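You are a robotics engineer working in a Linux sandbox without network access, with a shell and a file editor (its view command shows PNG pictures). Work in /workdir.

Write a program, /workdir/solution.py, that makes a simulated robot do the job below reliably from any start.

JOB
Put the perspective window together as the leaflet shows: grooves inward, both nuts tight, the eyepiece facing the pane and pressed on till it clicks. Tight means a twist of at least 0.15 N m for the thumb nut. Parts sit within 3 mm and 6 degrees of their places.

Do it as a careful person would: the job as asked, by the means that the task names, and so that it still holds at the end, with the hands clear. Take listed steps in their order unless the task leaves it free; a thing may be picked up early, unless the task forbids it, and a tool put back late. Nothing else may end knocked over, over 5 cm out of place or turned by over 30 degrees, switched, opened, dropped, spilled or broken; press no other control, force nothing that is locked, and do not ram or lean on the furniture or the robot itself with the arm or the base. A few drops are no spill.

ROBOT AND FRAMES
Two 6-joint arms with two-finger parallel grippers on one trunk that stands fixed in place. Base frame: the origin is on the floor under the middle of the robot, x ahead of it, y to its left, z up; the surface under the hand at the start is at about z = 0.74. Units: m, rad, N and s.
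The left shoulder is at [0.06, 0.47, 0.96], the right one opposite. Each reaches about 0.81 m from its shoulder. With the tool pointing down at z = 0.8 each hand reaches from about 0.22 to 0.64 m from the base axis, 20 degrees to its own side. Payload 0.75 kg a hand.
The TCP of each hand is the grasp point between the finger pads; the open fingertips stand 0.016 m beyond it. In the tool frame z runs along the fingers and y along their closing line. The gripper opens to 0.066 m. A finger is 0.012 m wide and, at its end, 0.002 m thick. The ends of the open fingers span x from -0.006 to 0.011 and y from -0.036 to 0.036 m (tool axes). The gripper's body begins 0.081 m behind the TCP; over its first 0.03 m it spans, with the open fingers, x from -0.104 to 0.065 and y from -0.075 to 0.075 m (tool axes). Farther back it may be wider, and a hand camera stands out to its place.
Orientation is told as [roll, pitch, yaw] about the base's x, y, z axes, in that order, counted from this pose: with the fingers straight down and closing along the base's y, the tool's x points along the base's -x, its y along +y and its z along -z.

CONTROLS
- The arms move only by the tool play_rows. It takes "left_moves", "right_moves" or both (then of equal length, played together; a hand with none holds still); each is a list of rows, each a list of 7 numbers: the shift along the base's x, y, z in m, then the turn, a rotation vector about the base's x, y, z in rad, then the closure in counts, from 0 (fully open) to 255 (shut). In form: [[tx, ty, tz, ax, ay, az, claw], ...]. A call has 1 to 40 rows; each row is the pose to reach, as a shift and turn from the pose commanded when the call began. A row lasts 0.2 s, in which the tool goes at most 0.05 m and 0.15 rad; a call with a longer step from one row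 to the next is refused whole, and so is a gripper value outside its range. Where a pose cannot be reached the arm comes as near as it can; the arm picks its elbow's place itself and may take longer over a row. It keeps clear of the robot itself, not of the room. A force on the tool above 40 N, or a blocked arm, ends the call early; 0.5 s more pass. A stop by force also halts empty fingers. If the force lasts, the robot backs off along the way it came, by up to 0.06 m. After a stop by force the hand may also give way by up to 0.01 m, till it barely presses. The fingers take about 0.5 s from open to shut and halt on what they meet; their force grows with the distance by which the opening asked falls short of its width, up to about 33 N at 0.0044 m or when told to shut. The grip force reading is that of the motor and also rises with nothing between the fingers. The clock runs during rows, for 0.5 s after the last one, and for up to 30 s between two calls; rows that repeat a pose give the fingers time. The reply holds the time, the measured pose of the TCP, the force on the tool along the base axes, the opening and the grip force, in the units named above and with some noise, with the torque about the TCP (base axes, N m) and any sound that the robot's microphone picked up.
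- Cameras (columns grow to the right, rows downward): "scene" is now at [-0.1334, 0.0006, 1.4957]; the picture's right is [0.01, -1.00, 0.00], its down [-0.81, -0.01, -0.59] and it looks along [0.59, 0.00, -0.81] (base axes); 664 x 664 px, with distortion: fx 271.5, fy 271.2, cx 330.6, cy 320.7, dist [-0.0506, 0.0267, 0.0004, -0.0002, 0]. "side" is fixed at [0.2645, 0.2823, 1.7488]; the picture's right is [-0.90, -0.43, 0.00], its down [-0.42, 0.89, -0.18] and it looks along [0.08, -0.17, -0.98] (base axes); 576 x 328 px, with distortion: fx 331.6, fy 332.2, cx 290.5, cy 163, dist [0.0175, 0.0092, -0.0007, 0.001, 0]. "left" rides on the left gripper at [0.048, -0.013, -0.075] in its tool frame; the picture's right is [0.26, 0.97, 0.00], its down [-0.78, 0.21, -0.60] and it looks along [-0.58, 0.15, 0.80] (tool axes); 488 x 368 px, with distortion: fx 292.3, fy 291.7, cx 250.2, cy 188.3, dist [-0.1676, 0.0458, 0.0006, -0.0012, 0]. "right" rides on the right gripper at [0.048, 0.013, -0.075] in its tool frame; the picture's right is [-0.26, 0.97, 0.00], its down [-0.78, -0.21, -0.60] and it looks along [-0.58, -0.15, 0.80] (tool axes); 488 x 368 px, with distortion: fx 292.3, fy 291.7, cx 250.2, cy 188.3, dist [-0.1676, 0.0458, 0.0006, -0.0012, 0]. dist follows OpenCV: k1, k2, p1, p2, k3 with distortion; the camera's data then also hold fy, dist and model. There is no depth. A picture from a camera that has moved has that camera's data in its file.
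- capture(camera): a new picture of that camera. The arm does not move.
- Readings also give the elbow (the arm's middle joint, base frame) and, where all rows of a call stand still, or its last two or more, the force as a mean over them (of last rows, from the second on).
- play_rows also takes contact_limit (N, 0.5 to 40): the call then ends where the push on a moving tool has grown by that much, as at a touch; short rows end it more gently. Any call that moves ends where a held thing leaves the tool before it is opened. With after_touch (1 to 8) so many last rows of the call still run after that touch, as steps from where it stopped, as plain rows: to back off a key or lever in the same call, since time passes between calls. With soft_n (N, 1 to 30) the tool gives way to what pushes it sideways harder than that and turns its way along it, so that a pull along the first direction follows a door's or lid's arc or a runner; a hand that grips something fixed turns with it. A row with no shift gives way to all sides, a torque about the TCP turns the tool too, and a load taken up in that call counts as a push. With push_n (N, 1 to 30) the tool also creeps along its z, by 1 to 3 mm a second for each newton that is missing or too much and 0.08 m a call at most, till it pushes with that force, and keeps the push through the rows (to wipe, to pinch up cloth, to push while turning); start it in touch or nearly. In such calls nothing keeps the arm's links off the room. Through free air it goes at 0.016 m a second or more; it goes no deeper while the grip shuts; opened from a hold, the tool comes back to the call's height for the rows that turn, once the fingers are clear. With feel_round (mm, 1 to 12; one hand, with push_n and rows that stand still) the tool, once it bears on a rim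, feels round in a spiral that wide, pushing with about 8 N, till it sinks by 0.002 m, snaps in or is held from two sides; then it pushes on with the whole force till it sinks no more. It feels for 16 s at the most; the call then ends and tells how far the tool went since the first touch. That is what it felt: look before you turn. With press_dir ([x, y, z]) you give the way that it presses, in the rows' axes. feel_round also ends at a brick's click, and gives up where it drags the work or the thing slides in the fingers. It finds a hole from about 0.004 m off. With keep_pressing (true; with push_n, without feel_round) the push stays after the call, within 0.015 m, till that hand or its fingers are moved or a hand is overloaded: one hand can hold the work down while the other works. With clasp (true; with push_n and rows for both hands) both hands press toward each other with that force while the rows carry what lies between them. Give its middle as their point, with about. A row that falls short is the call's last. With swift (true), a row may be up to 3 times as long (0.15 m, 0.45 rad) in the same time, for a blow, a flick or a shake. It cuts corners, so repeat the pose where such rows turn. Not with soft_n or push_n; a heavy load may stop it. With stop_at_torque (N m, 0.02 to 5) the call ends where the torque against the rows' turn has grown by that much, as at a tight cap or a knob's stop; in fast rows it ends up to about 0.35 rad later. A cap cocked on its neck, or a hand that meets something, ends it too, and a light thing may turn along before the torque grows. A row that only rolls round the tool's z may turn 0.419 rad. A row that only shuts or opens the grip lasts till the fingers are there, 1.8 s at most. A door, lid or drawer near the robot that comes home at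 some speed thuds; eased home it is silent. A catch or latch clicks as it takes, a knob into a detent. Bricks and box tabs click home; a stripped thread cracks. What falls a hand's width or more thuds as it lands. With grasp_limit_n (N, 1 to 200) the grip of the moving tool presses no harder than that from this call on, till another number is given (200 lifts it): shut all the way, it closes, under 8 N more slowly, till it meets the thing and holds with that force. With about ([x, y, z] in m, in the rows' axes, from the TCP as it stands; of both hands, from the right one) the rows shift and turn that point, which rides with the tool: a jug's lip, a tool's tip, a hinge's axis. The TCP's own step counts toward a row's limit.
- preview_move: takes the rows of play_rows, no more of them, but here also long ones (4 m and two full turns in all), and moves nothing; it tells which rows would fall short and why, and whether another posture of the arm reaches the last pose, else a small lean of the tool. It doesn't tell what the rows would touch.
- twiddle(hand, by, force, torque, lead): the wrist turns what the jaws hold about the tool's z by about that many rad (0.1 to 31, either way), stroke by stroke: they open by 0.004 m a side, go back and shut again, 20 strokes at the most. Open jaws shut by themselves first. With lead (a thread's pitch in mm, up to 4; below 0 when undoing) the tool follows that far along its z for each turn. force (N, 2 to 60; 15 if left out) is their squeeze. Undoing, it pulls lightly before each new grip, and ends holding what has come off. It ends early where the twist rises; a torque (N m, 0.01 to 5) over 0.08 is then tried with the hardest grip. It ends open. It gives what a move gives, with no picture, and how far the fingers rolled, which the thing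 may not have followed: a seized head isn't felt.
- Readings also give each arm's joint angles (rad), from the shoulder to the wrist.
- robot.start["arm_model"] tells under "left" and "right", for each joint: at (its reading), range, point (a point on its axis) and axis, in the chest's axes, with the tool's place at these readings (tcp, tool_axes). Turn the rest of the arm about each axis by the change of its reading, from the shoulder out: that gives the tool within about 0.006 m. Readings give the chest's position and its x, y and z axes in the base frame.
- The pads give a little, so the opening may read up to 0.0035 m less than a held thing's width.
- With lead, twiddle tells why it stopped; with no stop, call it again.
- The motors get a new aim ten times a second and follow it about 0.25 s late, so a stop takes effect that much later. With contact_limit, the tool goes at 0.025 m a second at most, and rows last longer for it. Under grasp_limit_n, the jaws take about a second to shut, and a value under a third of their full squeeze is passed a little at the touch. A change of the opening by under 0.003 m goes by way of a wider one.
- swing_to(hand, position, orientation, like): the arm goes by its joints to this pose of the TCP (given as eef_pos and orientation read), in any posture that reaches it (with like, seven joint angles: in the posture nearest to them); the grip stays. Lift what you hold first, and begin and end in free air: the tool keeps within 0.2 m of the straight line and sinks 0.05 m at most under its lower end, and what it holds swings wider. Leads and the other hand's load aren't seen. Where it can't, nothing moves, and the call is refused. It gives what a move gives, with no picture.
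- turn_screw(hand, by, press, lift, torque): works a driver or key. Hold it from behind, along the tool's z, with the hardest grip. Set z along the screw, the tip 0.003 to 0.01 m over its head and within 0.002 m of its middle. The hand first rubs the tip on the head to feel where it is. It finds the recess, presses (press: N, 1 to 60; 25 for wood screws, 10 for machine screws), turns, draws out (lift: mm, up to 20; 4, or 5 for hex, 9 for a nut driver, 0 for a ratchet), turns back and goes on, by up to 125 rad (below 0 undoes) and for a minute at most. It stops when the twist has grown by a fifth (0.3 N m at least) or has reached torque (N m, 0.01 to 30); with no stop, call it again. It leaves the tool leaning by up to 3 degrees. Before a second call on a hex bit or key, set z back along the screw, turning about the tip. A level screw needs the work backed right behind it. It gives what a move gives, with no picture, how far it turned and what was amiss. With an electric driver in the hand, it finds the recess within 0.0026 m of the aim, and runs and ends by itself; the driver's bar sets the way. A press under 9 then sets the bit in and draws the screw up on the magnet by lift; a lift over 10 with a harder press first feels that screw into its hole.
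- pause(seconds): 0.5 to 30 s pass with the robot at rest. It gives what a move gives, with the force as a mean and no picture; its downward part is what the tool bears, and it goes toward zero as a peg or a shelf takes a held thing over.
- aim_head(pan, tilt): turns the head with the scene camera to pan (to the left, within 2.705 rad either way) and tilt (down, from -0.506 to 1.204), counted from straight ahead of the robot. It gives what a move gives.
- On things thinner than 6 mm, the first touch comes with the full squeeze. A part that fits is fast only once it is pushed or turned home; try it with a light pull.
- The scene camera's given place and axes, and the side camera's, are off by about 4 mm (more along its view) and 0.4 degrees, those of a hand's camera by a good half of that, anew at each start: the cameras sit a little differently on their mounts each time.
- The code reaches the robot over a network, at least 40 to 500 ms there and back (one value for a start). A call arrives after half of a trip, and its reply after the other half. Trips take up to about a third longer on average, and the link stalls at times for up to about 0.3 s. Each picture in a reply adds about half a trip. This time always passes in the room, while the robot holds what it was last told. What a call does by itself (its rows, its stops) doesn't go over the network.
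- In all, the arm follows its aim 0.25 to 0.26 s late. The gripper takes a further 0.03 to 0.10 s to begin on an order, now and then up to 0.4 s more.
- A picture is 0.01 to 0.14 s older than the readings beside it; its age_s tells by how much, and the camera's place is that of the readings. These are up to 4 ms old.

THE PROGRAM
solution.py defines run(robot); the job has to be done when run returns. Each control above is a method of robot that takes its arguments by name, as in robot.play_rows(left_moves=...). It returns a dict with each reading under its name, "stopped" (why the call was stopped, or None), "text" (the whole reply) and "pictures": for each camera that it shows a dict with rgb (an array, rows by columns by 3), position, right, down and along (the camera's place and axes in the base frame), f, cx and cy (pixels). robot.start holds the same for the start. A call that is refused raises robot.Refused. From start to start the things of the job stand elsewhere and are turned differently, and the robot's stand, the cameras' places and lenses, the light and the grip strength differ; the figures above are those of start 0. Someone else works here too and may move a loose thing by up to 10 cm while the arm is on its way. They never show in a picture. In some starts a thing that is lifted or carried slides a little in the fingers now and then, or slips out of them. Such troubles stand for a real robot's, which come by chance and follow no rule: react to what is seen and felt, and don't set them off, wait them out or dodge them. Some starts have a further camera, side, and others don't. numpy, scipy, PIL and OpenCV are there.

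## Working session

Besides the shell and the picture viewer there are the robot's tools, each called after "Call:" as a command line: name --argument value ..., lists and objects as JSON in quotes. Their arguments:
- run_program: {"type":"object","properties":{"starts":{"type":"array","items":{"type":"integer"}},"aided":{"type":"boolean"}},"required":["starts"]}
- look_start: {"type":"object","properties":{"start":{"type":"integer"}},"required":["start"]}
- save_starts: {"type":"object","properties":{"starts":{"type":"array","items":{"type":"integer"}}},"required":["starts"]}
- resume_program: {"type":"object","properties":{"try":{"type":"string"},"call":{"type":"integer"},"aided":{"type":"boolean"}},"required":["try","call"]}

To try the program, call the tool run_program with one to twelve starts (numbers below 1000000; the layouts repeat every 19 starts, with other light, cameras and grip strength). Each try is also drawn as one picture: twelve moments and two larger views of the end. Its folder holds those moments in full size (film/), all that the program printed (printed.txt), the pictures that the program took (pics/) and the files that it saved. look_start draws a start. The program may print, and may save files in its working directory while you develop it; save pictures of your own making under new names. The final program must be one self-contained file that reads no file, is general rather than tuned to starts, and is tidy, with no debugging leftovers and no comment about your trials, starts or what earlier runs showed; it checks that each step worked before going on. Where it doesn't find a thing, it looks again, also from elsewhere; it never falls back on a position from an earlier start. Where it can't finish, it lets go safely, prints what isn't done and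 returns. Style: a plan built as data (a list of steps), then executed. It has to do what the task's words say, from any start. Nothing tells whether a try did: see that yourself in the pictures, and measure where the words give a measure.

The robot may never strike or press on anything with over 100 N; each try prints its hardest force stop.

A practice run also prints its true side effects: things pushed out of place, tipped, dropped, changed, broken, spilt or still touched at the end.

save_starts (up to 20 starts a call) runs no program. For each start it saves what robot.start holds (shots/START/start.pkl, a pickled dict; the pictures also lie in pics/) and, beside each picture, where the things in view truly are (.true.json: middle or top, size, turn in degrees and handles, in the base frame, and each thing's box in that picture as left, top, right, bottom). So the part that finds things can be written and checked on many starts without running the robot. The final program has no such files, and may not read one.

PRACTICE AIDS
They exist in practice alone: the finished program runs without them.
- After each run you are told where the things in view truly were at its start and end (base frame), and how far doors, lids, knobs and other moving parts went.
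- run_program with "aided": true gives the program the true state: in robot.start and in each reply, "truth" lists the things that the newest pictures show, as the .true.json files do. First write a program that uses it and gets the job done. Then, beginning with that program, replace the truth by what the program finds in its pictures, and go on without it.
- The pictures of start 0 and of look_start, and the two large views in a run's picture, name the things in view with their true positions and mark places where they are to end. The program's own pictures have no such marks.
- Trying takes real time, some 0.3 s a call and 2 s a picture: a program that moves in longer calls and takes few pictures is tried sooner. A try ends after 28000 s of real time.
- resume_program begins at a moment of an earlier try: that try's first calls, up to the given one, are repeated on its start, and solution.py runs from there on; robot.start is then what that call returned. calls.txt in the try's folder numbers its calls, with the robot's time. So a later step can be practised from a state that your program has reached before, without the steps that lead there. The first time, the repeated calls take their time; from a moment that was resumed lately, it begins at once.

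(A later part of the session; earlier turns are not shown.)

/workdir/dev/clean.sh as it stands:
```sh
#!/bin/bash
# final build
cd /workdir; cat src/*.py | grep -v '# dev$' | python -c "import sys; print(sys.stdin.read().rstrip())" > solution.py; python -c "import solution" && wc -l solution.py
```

```bash
cd /workdir && dev/clean.sh && cat src/09_job.py src/13_plan.py
```

```text
2266 solution.py
THINGS = ('leaflet', 'base', 'upright holder', 'pane holder', 'rail rest', 'rail', 'upright 1', 'upright 2', 'pane',
          'nut 1', 'nut 2', 'post', 'eyepiece')
KIT = {'upright 1': ('upright holder', flat(0, 0, 0.008, -np.pi / 2)), 'pane': ('pane holder', flat(0, 0, 0.006)),
       'upright 2': ('upright holder', flat(-0.055, 0, 0.008, -np.pi / 2)), 'rail': ('rail rest', flat(0, 0, 0.014))}
GUESSES = {'base': turned(2), 'upright': turned(4), 'post': turned(6, np.pi / 2), 'eyepiece': turned(10, np.pi)}
CREEP = (0.0015, 0.0001, 0.0015, 0.002, 0.025, 0.002)
SLIDE = (0.005, 0.0005, 0.012, 0.015, 0.1, 0.01)
SHOVE = (0.012, 0.012, 0, 0, 0, 0.1)
LOOKOUTS = [(spot, turn) for turn in (0.0, 0.8, -0.8) for spot in
            ((0.52, 0.36), (0.52, 0.08), (0.32, 0.15), (0.33, 0.45), (0.56, -0.12), (0.34, -0.1), (0.5, -0.4))]
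PARKED = {'left': (0.3, 0.42, 1.08), 'right': (0.3, -0.42, 1.08)}


class Job:
    def __init__(self, robot):
        self.robot, self.world = robot, World(THINGS)
        self.arms = {side: Arm(self, side) for side in SIDES}
        self.shaken, self.table, self.dismissed = set(), None, []
        self.fitted, self.proud = {}, {}  # for each filled seat its part, and how far that still has to go down
        self.done, self.failures, self.upset = set(), Counter(), False
        self.chance, self.setbacks, self.clicks = np.random.default_rng(0), 0, 0
        for name, (holder, m) in KIT.items():
            self.world.put(name, holder, m, (0.001, 0.001, 0.0003, 0.008, 0.008, 0.015))
        self.note(robot.start)
        self.lens_bias, self.views = {}, {side: View(side, robot.start['pictures'][side]) for side in SIDES}
        for side in SIDES:
            tool, given = forward(side, self.world.readings[side]), self.views[side].given
            self.world.mounts[side] = pose(LENS[side], tool[:3, :3].T @ given[:3, :3])
            self.lens_bias[side] = given[:3, 3] - apply(tool, LENS[side])
        for arm in self.arms.values():
            arm.relax()

    def whim(self, shape=None):
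        """Chance costs that grow with the failures of a step, so that it is not tried the same way each time."""
        return self.chance.random(shape) * 0.3 * self.setbacks

    def note(self, reply):
        self.reply = reply
        for side in SIDES:
            axes = Rotation.from_euler('xyz', reply[side + '_orientation']).as_matrix() @ FINGERS_DOWN
            self.read(side, pose(reply[side + '_eef_pos'], axes))
            self.world.widths[side] = reply[side + '_width']

    def read(self, side, tool):
        q = solve(side, tool)
        moved = abs(q - self.world.readings.get(side, q))
        self.world.loosen(side, np.sqrt(np.maximum(moved, moved[:5].max())) * JOINT_DRIFT)
        self.world.readings[side] = q

    def call(self, control, **arguments):
        reply = getattr(self.robot, control)(**arguments)
        self.note(reply)
        self.clicks += 'snap' in str(reply.get('heard'))
        for arm in self.arms.values():
            arm.adrift |= bool(reply['stopped'])
        self.shaken |= {side for side in SIDES if side + '_moves' in arguments or arguments.get('hand') == side}
        return reply

    def picture(self, camera):
        return self.take_in(camera, self.robot.capture(camera=camera)['pictures'][camera])

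    def take_in(self, camera, picture):
        view = View(camera, picture)
        if camera in SIDES:
            self.read(camera, pose(-self.lens_bias[camera]) @ view.given @ inv(self.world.mounts[camera]))
        self.world.new_picture()
        return view

    def follow(self, view, thing, share=1.0, closely=False):
        """Matches a thing against a picture and takes that in. A close look also tries its other turns."""
        world, turns = self.world, turned(1)
        if thing.vague and not closely:
            return None
        if closely and (thing.vague or share > 0.55) and not world.carried(thing.name):
            turns = GUESSES.get(thing.kind, turns)
        if closely and thing.parent is None:
            world.loosen(thing.name, (0.002, 0.002, 0, 0, 0, 0.1 if len(turns) > 4 else 0.01))
        tried = [(world.match(view, thing.name, turn), turn, 0.03 * (k == 0)) for k, turn in enumerate(turns)]
        found, turn, _ = max(tried, key=lambda t: merit(t[0]) + t[2] if t[0] else -1)
        if found and found['spread'] > 5 and thing.parent not in SIDES and (share < 0.55 or found['fit'] < 0.5):
            return None
        if found and thing.parent in SIDES and (found['fit'] < 0.65 or not thing.small):
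            found = self.widely(view, thing, found, world.where(thing.parent), SLIDE, 0.72 if thing.small else 0.6)
        elif found and thing.parent is None and not thing.vague and found['fit'] < 0.65 and share > 0.55:
            if found['count'] > 0.55 * len(view.outline(thing.shape, found['pose'], ())[0]):
                found = self.widely(view, thing, found, world.where(thing.name), SHOVE, 0.7, turn)
        if not recognised(found) or found['surprise'] > 14 and thing.name in self.fitted.values():
            return None
        thing.vague = False
        world.turn(thing.name, turn)
        world.accept(view, thing.name, found)
        return found

    def widely(self, view, thing, found, about, sigma, least, turn=np.eye(4)):
        """A thing may have slid or been shoved; the match that allows for it is taken where it is clearly better."""
        world, cov = self.world, self.world.cov.copy()
        world.unsettle(thing.name, about, sigma)
        moved = world.match(view, thing.name, turn)
        if recognised(moved) and moved['fit'] > max(found['fit'] + 0.08, least):
            print('   MOVED', thing.name, between(inv(world.eye(view)[0]) @ world.where(thing.name) @ turn, moved['pose']) * 1000, round(found['fit'], 2), round(moved['fit'], 2))  # dev
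            return moved
        world.cov = cov
        return found

    def chart(self, view):
        chart = Chart(view, self.world.eye(view)[0])
        for side in SIDES:
            balls, own = hand_balls(self.world.widths[side]), side == view.camera
            points = balls[:, None, :3] + balls[:, None, 3:] * np.vstack([np.eye(3), -np.eye(3)])
            parts = np.where(balls[:, 2] < -0.07, 0, np.sign(balls[:, 1]))
            for part in (1, -1) if own else (1, -1, 0):
                chart.cover(apply(self.world.where(side), points[parts == part].reshape(-1, 3)), 0.003 if own else 0.02)
            elbow, wrist, tool, _ = chain(side, self.arms[side].joints)
            for a, b in () if own else ((SHOULDER[side], elbow), (elbow, wrist), (wrist, apply(tool, -0.12 * UP))):
                chart.cover(np.linspace(a, b, 8), 0.06)
        return chart

    def gone(self, chart, thing):
        """Whether the bare table shows where a thing should be."""
        world = self.world
        if thing.parent in SIDES or thing.kind in ('pane', 'leaflet'):
            return False
        m, jac = world.relative(world.eye(chart.view), world.frame(thing.name))
        blur = np.sqrt(np.trace((jac @ world.cov @ jac.T)[:3, :3]) / 2) + norm(m[:3, 3]) / chart.view.focal[0]
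        return chart.bare(apply(world.where(thing.name), thing.core)) > 0.15 + 3 * blur / np.median(np.ptp(thing.core, axis=0))

    def find(self, chart, name):
        """Searches a picture for a missing thing with what rides on it."""
        world, view, thing = self.world, chart.view, self.world.things[name]
        group = [(t, inv(world.where(name)) @ world.where(t.name)) for t in world.things.values() if t is thing or t.parent == name]
        options, sigma = [], (0.005, 0.005, 0.0002, 0.002, 0.002, 0.06)
        for m, score in chart.search(sorted(group, key=lambda member: member[0] is not thing), self.table):
            world.put(name, None, m, sigma)
            found = world.match(view, name)
            options.append((score + (merit(found) if found else 0), m))
        world.lose(name)
        score, m = max(options, key=lambda option: option[0], default=(0, None))
        if score > (0.7 if view.camera == 'scene' else 0.95 if thing.small else 1.4):
            world.put(name, None, m, sigma)
            thing.vague = thing.kind in ('post', 'eyepiece')
            self.follow(view, thing)
        return [round(float(o[0]), 2) for o in options]  # dev

    def search(self, chart):
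        world, covered = self.world, set()
        if self.table is None:
            self.table = chart.patch('table').equations
            world.put('leaflet', None, chart.leaflet(self.table), np.zeros(6))
        for points in self.dismissed:
            chart.cover(points, 0.003)
        for name in world.unfound():
            chart.back = inv(world.eye(chart.view)[0])
            for thing in set(world.known()) - covered:
                covered.add(thing)
                for box in thing.shape.boxes:
                    chart.cover(apply(world.where(thing.name), list(itertools.product(*zip(*box)))), 0.003)
            self.find(chart, name)

    def look(self, camera, closely=None, overview=False):
        """Takes a picture, follows the known things in it and searches it for the missing ones.

        Gives the matches of those that were recognised. In an overview the large things have to be among them.
        """
        world, view = self.world, self.picture(camera)
        while self.shaken:
            side = self.shaken.pop()
            for thing in world.carried(side):
                world.unsettle(thing.name, world.where(side), CREEP)
        shares = world.in_sight(view)
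        plainest = sorted(shares, key=lambda t: (t.parent in SIDES, t.parent is not None, -shares[t] ** 2 * len(t.shape.marks)))
        seen = {t.name: self.follow(view, t, shares[t], t.name == closely) for t in plainest if shares[t] > 0.1}
        seen = {name: found for name, found in seen.items() if found}
        chart, at_work = self.chart(view), not overview and not world.missing()
        gone = [t.name for t in world.known() if chart.reliable and t.name not in seen and self.gone(chart, t)]
        if overview:
            gone += [t.name for t in shares if t.parent is None and not t.small and shares[t] > 0.7 and t.name not in seen]
        for name in {name if world.root(name) in seen else world.root(name) for name in gone}:
            self.lose(name)
        if gone and at_work:
            raise Trouble('the %s is not where it was' % gone[0])
        if chart.reliable:
            self.search(chart)
        return seen

    def lose(self, name):
        self.world.lose(name)
        self.fitted = {seat: part for seat, part in self.fitted.items() if part != name}

    def survey(self):
        """Looks over the table from the head, sets the hands' cameras by the base, and looks on till nothing is missing."""
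        world = self.world
        for side in SIDES:
            self.park(side)
        self.look('scene', overview=True)
        for side in SIDES:
            if world.things['base'].found and not world.carried(side):
                self.park(MATE[side])
                if not any('base' in self.inspect(side, 'base', side, closely=True, afresh=k > 0) for k in range(3)):
                    raise Trouble('the base is not recognised')
                self.inspect(side, 'base', side, closely=True)
        for (x, y), turn in LOOKOUTS:
            if not world.missing():
                return
            side, spot = 'left' if y > 0 else 'right', np.array([x, y, TABLE])
            postures = self.viewpoints(side, spot, (0.3, 0.36), [turn])
            postures = postures[forward(side, postures)[:, 2, 3] > TABLE + 0.2]
            if len(postures):
                self.park(MATE[side])
                self.arms[side].travel(forward(side, postures[strain(postures).argmin()]), tail=(0, 0))
                self.look(side)
        if world.missing():
            raise Trouble('cannot find the ' + ' and the '.join(world.missing()))

    def park(self, side):
        if norm(self.arms[side].tool[:3, 3] - PARKED[side]) > 0.06:
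            self.arms[side].travel(pose(PARKED[side], tool_axes(0.0)), tail=())

    def go(self, side, target, claw=0):
        """Travels to a pose; the other arm makes way if it has to."""
        goal = solve(side, target)
        if self.world.clearance(side, goal, obstacles=())[0] < 0.015 or self.arms[side].route(goal, detours=0) is None:
            self.park(MATE[side])
        self.arms[side].travel(target, claw)

    def viewpoints(self, side, spot, distances=(0.15, 0.2, 0.26, 0.34), turns=np.arange(-1.5, 1.6, 0.5)):
        """Postures from which a hand's camera looks at a spot."""
        mount, toward, tools = self.world.mount(side), bearing(spot - SHOULDER[side]), []
        for turn, lean in itertools.product(turns, (-0.3, 0.0, 0.3, 0.6)):
            for axes in (tool_axes(toward + turn, lean), tool_axes(toward + turn + np.pi, -lean - 0.9)):
                ray = axes @ mount[:3, :3] @ [0, -0.2, 1]
                tools += [pose(spot - ray / norm(ray) * far - axes @ mount[:3, 3], axes) for far in distances]
        postures = solve(side, np.array(tools))
        return postures[slack(postures) > 0.03]

    def inspect(self, side, name, against, spot=(0, 0, 0), other=None, closely=False, afresh=False):
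        """Looks at a spot of a thing from where that tells most about its pose against a hand or another thing."""
        world, arm = self.world, self.arms[side]
        postures = np.vstack([arm.joints, self.viewpoints(side, apply(world.where(name), spot))])
        postures = postures[world.clearance(side, postures, other=other) > 0.025]
        if afresh:
            postures = postures[norm(postures - arm.joints) > 0.4]
        postures = postures[::1 + len(postures) // 60]
        costs = [np.sqrt(world.foresee(self.views[side], q, name, against) @ [1, 1, 0.3, 0.002, 0.002, 0.002])
                 * (1 + 0.06 * norm(q - arm.joints)) for q in postures]
        for q in postures[np.argsort(costs)[:8]]:
            there = abs(q - arm.joints).max() < 1e-6
            if there or arm.route(q) is not None:
                if not there:
                    arm.travel(forward(side, q), tail=(0, 0))
                return self.look(side, name if closely else None)
        return {}


# ---------------------------------------------------------------- the steps

def best_carry(job, name, seat):
    """The easiest way to take a part to a seat: cost, hand and hold."""
    world, kind = job.world, SEATS[seat][0]
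    costs = np.array([taking_costs(job, name, side) + seating_costs(seat, side, world.where('base')).min(0) for side in SIDES])
    side, hold = np.unravel_index((costs + job.whim(costs.shape)).argmin(), costs.shape)
    return costs.min(), SIDES[side], HANDLING[kind].holds[hold]


def fetch(job, seat):
    """Gets a part for the seat into a hand, by way of the table if it has to."""
    world, kind = job.world, SEATS[seat][0]
    for name in loose_parts(job, kind):
        if world.things[name].parent in SIDES:
            return name
    if not work_costs(job, world.where('base')[None])[0] < 4:
        stand_base(job)
    name = min(loose_parts(job, kind), key=lambda name: (min(best_carry(job, name, seat)[0], 9), norm(world.where(name)[:2, 3])))
    for fair in (1.8, 3.0, np.inf):
        examine(job, name)
        cost, side, hold = best_carry(job, name, seat)
        print('carry', name, side, round(cost, 2), hold[:3, 2])  # dev
        if cost < (fair if kind in PORTABLE else np.inf):
            pick(job, name, side, hold)
            return name
        if kind not in PORTABLE:
            break
        move_part(job, name, [seat], world.where('base')[None])
    raise Trouble('the %s cannot be taken to its place' % name)


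def fit(job, seat):
    kind, place = SEATS[seat]
    if seat not in job.fitted:
        name, how = fetch(job, seat), HANDLING[kind]
        ways = [Fitting(job, name, seat, home, corner) for home in place @ turned(how.turns) for corner in how.corners]
        way = min(ways, key=lambda way: way.effort() + job.whim())
        if job.setbacks and way.effort() > 10.5 and kind != 'pane':
            put_aside(job, name)
            raise Trouble('the %s cannot be put in as it is held' % name)
        way.put_in()


def clear_hands(job):
    for side in SIDES:
        job.park(side)


def draw_back(job):
    """Lifts the hands straight off whatever they are at; fingers that hold no part let go first."""
    world = job.world
    for side, arm in job.arms.items():
        for thing in world.carried(side):
            if not holding(arm, thing.kind):
                world.lose(thing.name)
        arm.relax()
        load = world.carried(side)
        if not load and arm.tool[2, 3] < TABLE + 0.2 and arm.width > 0.002:
            arm.grip(claw_for(arm.width + 0.012))
        height = TABLE + 0.2 - min([arm.tool[2, 3]] + [world.where(t.name)[2, 3] for t in load])
        if height > 0:
            arm.play([arm.aim_for(arm.lifted(arm.joints, h)) for h in np.arange(0.01, height + 0.01, 0.01)])
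        world.loosen(side, 0.4 * JOINT_ERROR)


def recover(job):
    """Draws the hands back from whatever went wrong and finds what has gone missing."""
    draw_back(job)
    for thing in job.world.known():
        if thing.parent is None:
            job.world.loosen(thing.name, (0.003, 0.003, 0, 0, 0, 0.02))
    job.survey()


def let_go(job):
    """Sets down what is still in a hand and takes the hands away."""
    draw_back(job)
    for side in SIDES:
        for thing in job.world.carried(side):
            put_aside(job, thing.name)
    clear_hands(job)


@dataclass(frozen=True)
class Step:
    title: str
    action: callable
    seat: str = None


PLAN = [Step('find the parts', Job.survey),
        Step('set the base within reach', stand_base),
        Step('stand the first upright in the base', fit, 'first upright'),
        Step('stand the second upright in the base', fit, 'second upright'),
        Step('slide the pane down the grooves', fit, 'pane'),
        Step('lay the rail over the studs', fit, 'rail'),
        Step('start the first nut', fit, 'first nut'),
        Step('tighten the first nut', tighten, 'first nut'),
        Step('start the second nut', fit, 'second nut'),
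        Step('tighten the second nut', tighten, 'second nut'),
        Step('stand the post in the base', fit, 'post'),
        Step('press the eyepiece on', fit, 'eyepiece'),
        Step('take the hands away', clear_hands)]
ATTEMPTS = 7


def pending(job):
    """The steps still to do; a step whose part has left its seat is among them again."""
    job.done = {step for step in job.done if step.seat is None or step.seat in job.fitted}
    return [step for step in PLAN if step not in job.done]


def attempt(job, step):
    job.setbacks = job.failures[step]
    try:
        if job.upset:
            recover(job)
        job.upset = False
        if step == pending(job)[0]:
            step.action(job, *[step.seat] if step.seat else [])
            job.done.add(step)
    except (Trouble, job.robot.Refused) as trouble:
        print('%s: %s' % (step.title, trouble))
        job.upset = True
        job.failures[step] += 1


def run(robot):
    job = Job(robot)
    while pending(job) and job.failures[pending(job)[0]] < ATTEMPTS:
        attempt(job, pending(job)[0])
    if not pending(job):
        print('The perspective window is put together.')
        return
    print('Not done: %s.' % '; '.join(step.title for step in pending(job)))
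    try:
        let_go(job)
    except (Trouble, robot.Refused) as trouble:
        print('The hands are not clear: %s' % trouble)
```

```bash
cd /workdir && cat src/10_hands.py src/11_fitting.py
```

```text
# ---------------------------------------------------------------- taking hold

LEANS = np.arange(-0.9, 0.91, 0.15)


@dataclass
class Handling:
    """How a kind of part is held and put in."""
    height: float  # where it is pinched, above its foot
    depth: float  # and how far beyond the TCP
    widths: tuple  # its width between the fingers, from each side from which it can be pinched
    turns: int  # in how many turns it fits its seat
    lift: float  # how deep it stands in its holder
    entry: float  # how far above its seat it first touches
    corner: tuple = (0.0, 0.0)  # the corner of its foot that goes in first
    tilt: float = 0.0  # by how much that corner is tipped down
    push: float = 3.0  # the force that sends it home

    @property
    def gape(self):
        return max(self.widths) + 0.024

    @property
    def corners(self):
        return np.unique([(a * self.corner[0], b * self.corner[1], 0.0) for a in (1, -1) for b in (1, -1)], axis=0)

    def holds(self):
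        """Tool poses in the part's frame."""
        return np.array([pose((0, 0, self.height), tool_axes(yaw, lean)) @ pose((0, 0, -self.depth))
                         for yaw in yaw_of(turned(len(self.widths))) for lean in LEANS])


HANDLING = {'upright': Handling(0.108, 0.002, (0.020,) * 4, 1, 0.014, TENON, (0.0065, 0.0065), 0.16, 10),
            'pane': Handling(0.09, 0.004, (0.004,) * 2, 2, 0.020, 0.120, (0.0725, 0), 0.06),
            'rail': Handling(0.005, 0.006, (0.020,) * 2, 2, 0.0, 0.021),
            'nut': Handling(0.0115, 0.009, (0.025,) * 10, 10, 0.0, 0.011),
            'post': Handling(0.036, 0.005, (0.016,) * 4, 4, 0.0, TENON, (0.005, 0.005), 0.2, 10),
            'eyepiece': Handling(0.029, 0.008, (0.006, 0.028) * 2, 2, 0.0, 0.010, push=8)}
SEATS = {'first upright': ('upright', flat(-MORTISE_X, MORTISE_Y, BASE_TOP - TENON)),
         'second upright': ('upright', flat(MORTISE_X, MORTISE_Y, BASE_TOP - TENON, np.pi)),
         'pane': ('pane', flat(0, MORTISE_Y, BASE_TOP)),
         'rail': ('rail', flat(0, MORTISE_Y, BASE_TOP - TENON + UPRIGHT_TOP)),
         'first nut': ('nut', flat(STUD_X - MORTISE_X, MORTISE_Y, BASE_TOP - TENON + UPRIGHT_TOP + RAIL_THICK)),
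         'second nut': ('nut', flat(MORTISE_X - STUD_X, MORTISE_Y, BASE_TOP - TENON + UPRIGHT_TOP + RAIL_THICK)),
         'post': ('post', flat(0, SIGHT_Y, BASE_TOP - TENON)),
         'eyepiece': ('eyepiece', flat(0, SIGHT_Y, BASE_TOP - TENON + POST_TOP))}
PORTABLE = ('nut', 'post', 'eyepiece')
TURNING_HEIGHT = 0.0235  # of the TCP above the foot of a nut that it turns


def claw_for(width):
    return int(np.clip(255 * (1 - width / OPEN), 0, 255))


def hover_height(kind):
    """How far above its hold the hand is clear of the part."""
    return np.max(SHAPES[kind].boxes, (0, 1))[2] - HANDLING[kind].height + 0.035


def hand_gaps(tools, width, obstacles, floor=TABLE):
    """For each tool pose, the least gap between the hand and the floor under it or an obstacle."""
    balls = hand_balls(width)
    centres = apply_each(tools, balls[:, :3])
    gaps = centres[..., 2] - floor
    for shape, m in obstacles:
        near = norm(tools[..., :3, 3] - m[:3, 3]) < np.abs(shape.boxes).max() * 1.8 + 0.2
        gaps[near] = np.minimum(gaps[near], shape.distance(apply(inv(m), centres[near])))
    return (gaps - balls[:, 3]).min(-1)


def reach_costs(side, tools, heights):
    return np.max([strain(solve(side, raised(tools, h))) for h in heights], 0)


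def neighbour_costs(world, name, tools):
    """A cost for how near the hand comes, open and shut, to things that have nothing to do with a part."""
    how = HANDLING[world.things[name].kind]
    others = world.obstacles([t.name for t in world.known() if world.root(t.name) == world.root(name)])
    gaps = np.min([hand_gaps(raised(tools, h), width, others, 0) for h in (0, 0.025) for width in (how.gape, min(how.widths))], 0)
    return np.where(gaps > 0.001, 200 * (0.012 - gaps).clip(0), np.inf)


def taking_costs(job, name, side):
    """The cost of each hold for taking a part up."""
    world, thing = job.world, job.world.things[name]
    how = HANDLING[thing.kind]
    if thing.parent in SIDES:
        return np.zeros(len(how.holds))
    tools = world.where(name) @ how.holds
    costs = 0.5 * reach_costs(side, tools, (0, hover_height(thing.kind))) + 0.7 * (1 + tools[..., 2, 2])
    costs += 30 * np.repeat(np.subtract(how.widths, min(how.widths)), len(LEANS))
    some = np.isfinite(costs)
    gaps = np.min([hand_gaps(raised(tools[some], h), how.gape, world.obstacles([name])) for h in (0, 0.025)], 0)
    costs[some] += np.where(gaps > -0.001, neighbour_costs(world, name, tools[some]), np.inf)
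    return costs


def tipped(corner, tilt):
    """The turn about a corner of a part's foot that makes it the lowest one."""
    return pose(corner, rot(np.cross(UP, corner) / max(norm(corner), 1e-9) * tilt)) @ pose(-corner)


@functools.cache
def crowding(seat):
    """For each turn and hold, a cost for how near the hand comes to what has been built by then."""
    (kind, place), home = SEATS[seat], flat(0, 0, TABLE)
    how, built = HANDLING[kind], [('base', np.eye(4)), *list(SEATS.values())[:list(SEATS).index(seat)]]

    def gaps(part, heights):
        tools = (home @ place @ turned(how.turns) @ part)[:, None] @ how.holds
        return np.min([hand_gaps(raised(tools, h), how.gape, [(SHAPES[k], home @ m) for k, m in built]) for h in heights], 0)

    way_in = how.entry + np.array([0, 0.02, 0.04])
    least = np.minimum(gaps(np.eye(4), [0, *way_in]), np.max([gaps(tipped(c, how.tilt), way_in) for c in how.corners], 0))
    return np.where(least > -0.001, 40 * (min(least.max(), 0.012) - least).clip(0), np.inf)


def seating_costs(seat, side, bases):
    """The cost of each turn and hold (last two axes) for putting a part in, with the base at each pose."""
    kind, place = SEATS[seat]
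    how = HANDLING[kind]
    tools = (place @ turned(how.turns))[:, None] @ how.holds
    lean = 1 + tools[..., 2, 2]
    costs, usable = np.zeros(bases.shape[:-2] + lean.shape) + lean + crowding(seat), np.isfinite(crowding(seat))
    costs[..., usable] += reach_costs(side, bases[..., None, :, :] @ tools[usable], (0, how.entry + 0.015))
    if kind == 'upright':
        # It swivels between the pads as it goes in, and the hand has to follow.
        for swivel in span(0.12):
            swung = bases[..., None, :, :] @ tools[usable] @ nudge((0, 0, 0, 0, swivel, 0))
            costs[..., usable] += 0.4 * np.minimum(reach_costs(side, swung, [0]), 1.5)
    return costs


def turning_costs(seat, side, bases):
    """The cost of turning a nut on its stud, for which the hand has to stand upright over it."""
    return reach_costs(side, bases @ pose(SEATS[seat][1][:3, 3] + TURNING_HEIGHT * UP, FINGERS_DOWN), (-0.003, 0.021))


def loose_parts(job, kind):
    return [t.name for t in job.world.known() if t.kind == kind and t.name not in job.fitted.values()]


def pick(job, name, side, hold):
    world, arm, thing = job.world, job.arms[side], job.world.things[name]
    how, before, rest = HANDLING[thing.kind], world.where(name), thing.parent
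    job.go(side, raised(before @ hold, hover_height(thing.kind)), claw_for(how.gape))
    seen = job.look(side, name if rest is None else None)
    if name not in seen and rest not in seen:
        raise Trouble('the %s is not recognised from above' % name)
    if norm(between(before, world.where(name))[3:]) > 0.3:
        raise Trouble('the %s is turned otherwise than it seemed' % name)
    arm.glide(raised(world.where(name) @ hold, 0.002))
    arm.settle(world.where(name) @ hold, 0.0012)
    arm.grip(255, grasp_limit_n=200)
    if not holding(arm, thing.kind):
        raise Trouble('the fingers did not close on the %s' % name)
    world.unsettle(name, arm.tool, (0.0007, 0.002, 0.0005, 0.02, 0.01, 0.03))
    world.hand_over(name, side)
    # Flat pads put a part midway between them and square to them.
    world.fuse(lambda: world.relative(world.frame(name), world.frame(side)), hold,
               np.diag(1 / np.square([1, 0.0005, 1, 0.01, 10, 10 if thing.kind == 'nut' else 0.01])))
    if rest:
        world.loosen(world.root(rest), (0.002, 0.002, 0, 0, 0, 0.02))
    arm.rise(0.025 + (how.entry if rest == 'base' else how.lift))
    job.look(side)
    keep_hold(job, name)


def holding(arm, kind):
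    return any(abs(arm.width - width + 0.001) < min(0.003, width / 2) for width in HANDLING[kind].widths)


def keep_hold(job, name):
    thing = job.world.things[name]
    if not holding(job.arms[thing.parent], thing.kind):
        job.world.lose(name)
        raise Trouble('the %s has slipped out of the fingers' % name)


def set_down(job, name, place):
    world, thing = job.world, job.world.things[name]
    arm, how = job.arms[thing.parent], HANDLING[thing.kind]

    def tool_at(height):
        return raised(place, height) @ inv(world.where(name)) @ arm.tool

    job.go(arm.side, tool_at(0.025))
    keep_hold(job, name)
    job.look(arm.side)
    arm.work([(tool_at(0.004), FREE, 4), (tool_at(-0.001), -1.5 * UP, 5)])
    arm.grip(claw_for(how.gape))
    m = world.where(name)
    world.put(name, None, flat(*m[:2, 3], TABLE, yaw_of(m)), (0.002, 0.002, 0.0002, 0.002, 0.002, 0.05))
    arm.rise(hover_height(thing.kind))


# ---------------------------------------------------------------- putting in

STROKE = 2.5  # the last joint swings this far to either side
THREAD = 0.006  # a nut takes the thread this far above its seat
PITCH = 0.001
HOVER = 0.0045
BACK = 0.004  # the leading corner is set in this far from the wall
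SNUG = 0.15  # the twist that ends a long stroke
FIRM, TIGHT = 0.28, 0.18  # a short one ends at the first, or at no less than the second where the fingers slip
SEATED = (0.0006, 0.0006, 0.003, 0.02, 0.02, 0.03)


class Fitting:
    """Leads a held part into its seat. Poses of the part are given in the seat's frame."""

    def __init__(self, job, name, seat, home, corner):
        self.job, self.world, self.name, self.seat, self.home = job, job.world, name, seat, home
        thing = self.world.things[name]
        self.arm, self.kind, self.how = job.arms[thing.parent], thing.kind, HANDLING[thing.kind]
        self.ends = np.outer((1, -1), (STUD_SPREAD * (thing.kind in ('pane', 'rail')), 0, 0))
        self.force, self.drift, self.clicks = FREE, np.zeros(3), job.clicks
        self.corner, self.way = corner, corner / max(norm(corner), 1e-9)

    @property
    def clicked(self):
        return self.kind == 'eyepiece' and self.job.clicks > self.clicks

    @property
    def caught(self):
        """Whether the part has snapped on or taken its thread, and would lift its seat along."""
        return self.clicked or self.kind == 'nut' and self.place[2] < self.how.entry - 0.0028 and norm(self.place[:2]) < 0.006

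    @property
    def frame(self):
        return self.world.where('base') @ self.home

    @property
    def place(self):
        """Where the leading corner is, from where it belongs."""
        return apply(inv(self.frame) @ self.world.where(self.name), self.corner) - self.corner

    @property
    def point(self):
        return apply(inv(self.arm.tool) @ self.world.where(self.name), self.corner)

    def effort(self):
        """How awkward this way in is for the arm."""
        arm = self.arm
        postures = solve(arm.side, np.array([self.over(0.03), self.over(0), self.tool_at(FREE)]))
        gap = self.world.clearance(arm.side, postures, load=(), other=()).min()
        return (min(strain(postures[1:]).max(), 9) - 30 * min(slack(postures[1:]).min(), 0)
                + 0.15 * abs(postures[0] - arm.joints).max() + 100 * max(0.012 - gap, 0) + 20 * (gap < -0.002))

    def tool_at(self, place, tilt=0.0, twist=0.0):
        part = self.frame @ flat(*place + self.corner, twist) @ pose(-self.corner) @ tipped(self.corner, tilt)
        return part @ inv(self.world.where(self.name)) @ self.arm.tool

    def over(self, gap):
        return self.tool_at((self.how.entry + gap) * UP - BACK * self.way, self.how.tilt)

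    def move(self, place, tilt, force, rows, twist=0.0):
        force = self.frame[:3, :3] @ force
        reply = self.arm.work([(self.tool_at(place, tilt, twist), force, rows)], self.point, self.force)
        self.force = force
        print('     at', self.place * 1000, rel(self.job, self.name, self.home)[3:], reply.get('heard', ''))  # dev
        if reply['stopped']:
            raise Trouble('the %s would not go in: %s' % (self.name, reply['stopped']))

    def watch(self):
        """Looks at part and base from both hands, and from elsewhere if they do not show."""
        job, arm, mate = self.job, self.arm, MATE[self.arm.side]
        keep_hold(job, self.name)
        seen = {**job.look(arm.side), **job.look(mate)}
        for enough in (0.001, 0.001, 0.0013, 0.0017):
            print(brief(seen, self.name, 'base'), self.place * 1000, rel(self.job, self.name, self.home)[3:], self.world.doubt('base', self.name) * 1000)  # dev
            if {self.name, 'base'} <= set(seen) and self.world.doubt('base', self.name)[:3].max() < enough:
                return
            ahead = solve(arm.side, np.array([arm.tool, self.over(0), self.tool_at(FREE)]))
            seen.update(job.inspect(mate, self.name, 'base', other=ahead, afresh=True))
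        raise Trouble('the %s and the base are not seen well enough' % self.name)

    def approach(self):
        job, arm = self.job, self.arm
        job.go(arm.side, forward(arm.side, arm.lifted(solve(arm.side, self.over(0)), 0.03)))
        keep_hold(job, self.name)
        job.look(arm.side)
        ahead = solve(arm.side, np.array([arm.tool, self.over(0), self.tool_at(FREE)]))
        if self.name not in job.inspect(MATE[arm.side], self.name, 'base', other=ahead):
            self.watch()

    def hold_at(self, target, point):
        """Settles a point of the tool at a target, which is worked out anew after each look."""
        for near in (0.0013, 0.0013, 0.002, 0.002, 0.003):
            self.arm.settle(target(), 0.0008, point, till=lambda: self.caught)
            self.force = FREE
            if not self.caught:
                self.watch()
            if self.caught or self.arm.miss(target(), point) < near:
                return
        raise Trouble('the %s cannot be held over its place' % self.name)

    def line_up(self):
        hover = HOVER + 0.003 * (self.kind == 'nut')
        self.arm.glide(self.over(hover + 0.004))
        self.hold_at(lambda: self.over(hover), self.point)

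    def drop_in(self):
        """Lowers the part straight. Where it meets the rim it is lifted, and lowered again against its drift."""
        entry = self.how.entry
        for _ in range(5):
            self.move((entry - 0.001) * UP - self.drift, 0, -1.5 * UP, 6)
            self.drift = (self.drift + 0.6 * self.place * (1, 1, 0)).clip(-0.0025, 0.0025)
            for push in (2, 3.5):
                if self.place[2] > entry - 0.0035:
                    self.move((entry - 0.004) * UP, 0, -push * UP, 4)
            if self.place[2] < entry - 0.0028:
                return True
            self.move((entry + HOVER) * UP, 0, FREE, 5)
        return False

    def land(self):
        """Sets the leading corner into the mouth of the seat."""
        for push in (1.5, 3):
            self.move((self.how.entry - 0.001) * UP - BACK * self.way, self.how.tilt, -push * UP, 6)
            if self.place[2] < self.how.entry + 0.0003:
                return

    def tip_in(self):
        """Slides the leading corner of a tenon to one wall and then to the other, and brings the part upright.

        The part swivels between the pads under little force, so that way comes first, while no wall rubs.
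        """
        how, mouth, push = self.how, self.how.entry * UP, FREE
        closing = abs((inv(self.frame) @ self.arm.tool)[:3, 1]) > 0.7
        firm, soft = np.sign(self.way) * closing, np.sign(self.way) * ~closing
        self.land()
        while self.place[2] > how.entry - 0.0035 and self.place @ soft < 0.0035 and push @ soft < 1.5:
            push = push + 0.4 * soft
            self.move(mouth - 0.002 * UP - max(0.002, 0.004 + self.place @ firm) * firm, how.tilt, push - UP, 4)
        for twist in (0, 0, 0, 0.03, -0.03, 0.02, -0.02):
            if self.place[2] < how.entry - 0.0035 or self.place @ firm > 0.006:
                break
            if push @ firm < 1.3 or self.place @ firm < 0.002:
                push = push + 0.35 * firm
            self.move(mouth - 0.003 * UP, how.tilt, push - 2 * UP, 4, twist)
        if self.place[2] > how.entry - 0.0025:
            return False
        self.move(self.place * (1, 1, 0) + mouth - 0.006 * UP, 0, -2 * UP, 10)
        return True

    def thread_in(self):
        """Slides one corner of the pane into its groove, lets the other find its own and brings the pane upright."""
        how, mouth = self.how, self.how.entry * UP
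        self.land()
        for push in (0.3, 0.8, 1.2, 1.6, 2.0):
            if self.place[2] < how.entry - 0.003 and self.place @ self.way > -0.001:
                break
            self.move(mouth - 0.003 * UP, how.tilt, push * self.way - 2 * UP, 4)
        if self.place[2] > how.entry - 0.002:
            return False
        level = mouth - 2 * how.corner[0] * how.tilt * UP
        far = apply(inv(self.arm.tool) @ self.world.where(self.name), -self.corner)
        self.hold_at(lambda: self.tool_at(level + 0.002 * self.way + 0.003 * UP, how.tilt), far)
        self.move(level + 0.002 * self.way - 0.005 * UP, how.tilt, -1.5 * UP, 6)
        if not self.is_in():
            return False
        self.move(level - 0.005 * UP, 0, -2 * UP, 10)
        return True

    def is_in(self):
        self.touched()
        self.watch()
        ends = apply(inv(self.frame) @ self.world.where(self.name), self.ends)
        print('   ends', (ends - self.ends).ravel() * 1000)  # dev
        return ends[:, 2].max() < self.how.entry - 0.002 and norm((ends - self.ends)[:, :2]).max() < 0.006

    def touched(self):
        """The base is light, what stands on it has play, and the pads let the held part tip."""
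        world = self.world
        world.loosen('base', (0.002, 0.002, 0, 0, 0, 0.015))
        world.unsettle(self.name, self.arm.tool, (0.0005, 0.0003, 0.0005, 0.015, 0.02, 0.005))
        for name in self.job.fitted.values():
            world.loosen(name, (0.0005, 0.0005, 0, 0.012, 0.012, 0.01))

    def back_off(self):
        self.arm.work([(raised(self.arm.tool, self.how.entry + 0.016 - self.place[2]), FREE, 8)], self.point, self.force)
        self.force = FREE
        self.touched()
        self.job.look(self.arm.side)

    def send_home(self):
        aside = self.place * (1, 1, 0)
        self.move(aside, 0, -2 * UP, 4 + int(self.how.entry / 0.005))
        for push in (self.how.push, 2 * self.how.push):
            self.move(aside, 0, -push * UP, 4)
            if self.kind != 'eyepiece' and self.place[2] > 0.003:
                self.is_in()  # it may have slid in the fingers
            if self.clicked if self.kind == 'eyepiece' else self.place[2] < 0.003:
                return self.move(self.place, 0, -min(push / 2, 3) * UP, 3)
        raise Trouble('the %s does not go home' % self.name)

    def enter(self):
        """Gets the part into the mouth of its seat; a nut slips over its stud as far as the thread."""
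        way_in = self.thread_in if self.kind == 'pane' else self.tip_in if self.how.tilt else self.drop_in
        for _ in range(5):
            self.line_up()
            if (self.caught or way_in()) and (self.caught or self.is_in()):
                return
            self.back_off()
        raise Trouble('the %s does not enter' % self.name)

    def put_in(self):
        job, nut = self.job, self.kind == 'nut'
        self.approach()
        self.enter()
        if not nut:
            self.send_home()
        self.touched()
        home = raised(self.home, THREAD * nut)
        self.world.put(self.name, 'base', home, SEATED)
        job.proud[self.seat] = THREAD * nut
        if nut or self.clicked:
            # It is fast now, and must not be pulled at again whatever the pictures show.
            job.fitted[self.seat] = self.name
        self.arm.grip(claw_for(self.how.gape))
        self.arm.rise(hover_height(self.kind))
        check_seat(job, self.name, home, MATE[self.arm.side], 0.004 if nut else 0.002)
        job.fitted[self.seat] = self.name


def check_seat(job, name, seat, side, proud):
    """Makes sure with the hands' cameras that a part sits in its place, or at most so much above it."""
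    world, faults = job.world, 0
    for glance in range(5):
        world.put(name, 'base', seat, SEATED)
        if glance:
            job.park(MATE[side])
        seen = job.inspect(side, name, 'base', afresh=glance > 1) if glance else job.look(side)
        off = between(world.where('base') @ seat, world.where(name))
        print('   sits', brief(seen, name, 'base'), off * 1000, world.doubt('base', name) * 1000)  # dev
        if name in seen and world.doubt('base', name)[2] < 0.001:
            if norm(off[:2]) < 0.0025 and off[2] < proud and norm(off[3:]) < 0.08:
                return world.constrain('base', name, seat, (0.0004, 0.0004, 0.0004, 0.02, 0.02, 0.02))
            faults += 1
        if faults == 2:
            break
        side = MATE[side] if glance == 2 else side
    raise Trouble('the %s does not sit in its place' % name)


class Tightening:
    """Turns a nut down stroke by stroke. The hand presses on it meanwhile, so that the base cannot turn along."""

    def __init__(self, job, seat):
        self.job, self.world, self.seat, self.name = job, job.world, seat, job.fitted[seat]
        self.arm = job.arms[min(SIDES, key=lambda side: turning_costs(seat, side, job.world.where('base')))]
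        self.gape = claw_for(HANDLING['nut'].gape)

    @property
    def place(self):
        """Where the nut is on the base by now."""
        return raised(SEATS[self.seat][1], max(self.job.proud[self.seat], 0))

    @property
    def wound_back(self):
        q = solve(self.arm.side, pose(apply(self.world.where('base') @ self.place, TURNING_HEIGHT * UP), FINGERS_DOWN))
        return forward(self.arm.side, np.r_[q[:5], -STROKE])

    def come_down(self):
        job, side = self.job, self.arm.side
        self.world.put(self.name, 'base', self.place, SEATED)
        job.go(side, raised(self.wound_back, 0.018), self.gape)
        seen = {**job.look(side), **job.look(MATE[side])}
        if 'base' not in seen and 'base' not in job.inspect(MATE[side], 'base', side, afresh=True):
            raise Trouble('the base is not recognised from above')
        self.arm.glide(raised(self.wound_back, 0.001))

    def stroke(self, angle, step, torque):
        """Tells whether the twist has risen by that torque; if so the hand is drawn back."""
        arm = self.arm
        if norm(self.wound_back[:3, 3] - arm.tool[:3, 3]) > 0.0018:
            arm.settle(self.wound_back, 0.0015, tries=3)
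        arm.grip(255, grasp_limit_n=200)
        if not holding(arm, 'nut'):
            raise Trouble('the fingers did not close on the %s' % self.name)
        arm.relax()
        arm.work([(arm.tool, -10 * UP, 4)])
        begun = arm.joints[5]
        reply = arm.roll(arm.aim[5] + angle, step, stop_at_torque=torque)
        print('     stroke', torque, round(self.job.proud[self.seat] * 1000, 2), (arm.tool[:3, 3] - self.wound_back[:3, 3]) * 1000, round(arm.joints[5] - begun, 2), arm.width, reply[arm.side + '_torque'][2], reply[arm.side + '_force'][2], bool(reply['stopped']), reply.get('heard', ''))  # dev
        self.job.proud[self.seat] -= PITCH * (arm.joints[5] - begun) / (2 * np.pi)
        if not reply['stopped']:
            arm.relax()
            arm.grip(claw_for(0.038))
            arm.roll(-STROKE)
            return False
        arm.grip(self.gape)
        arm.rise(0.025)
        self.world.loosen('base', (0.004, 0.004, 0, 0, 0, 0.05))
        if 'torque' not in reply['stopped']:
            raise Trouble('the hand was stopped at the %s' % self.name)
        return True


def tighten(job, seat):
    """Long strokes run the nut down till the twist rises; a short, slow one with a new grip has to confirm that."""
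    work, snug, slips = Tightening(job, seat), False, job.setbacks
    work.come_down()
    for _ in range(24):
        short = snug or job.proud[seat] <= 0
        if work.stroke(0.75, 0.05, max(FIRM - 0.04 * slips, TIGHT)) if short else work.stroke(2 * STROKE, 0.15, SNUG):
            if snug:
                return check_seat(job, work.name, SEATS[seat][1], MATE[work.arm.side], 0.0013 + 0.0003 * job.setbacks)
            snug = True
            work.come_down()
        elif job.proud[seat] > PITCH / 2:
            snug = False
        elif snug or job.proud[seat] < -PITCH / 4:
            slips += 1
    raise Trouble('the %s does not get tight' % work.name)
```

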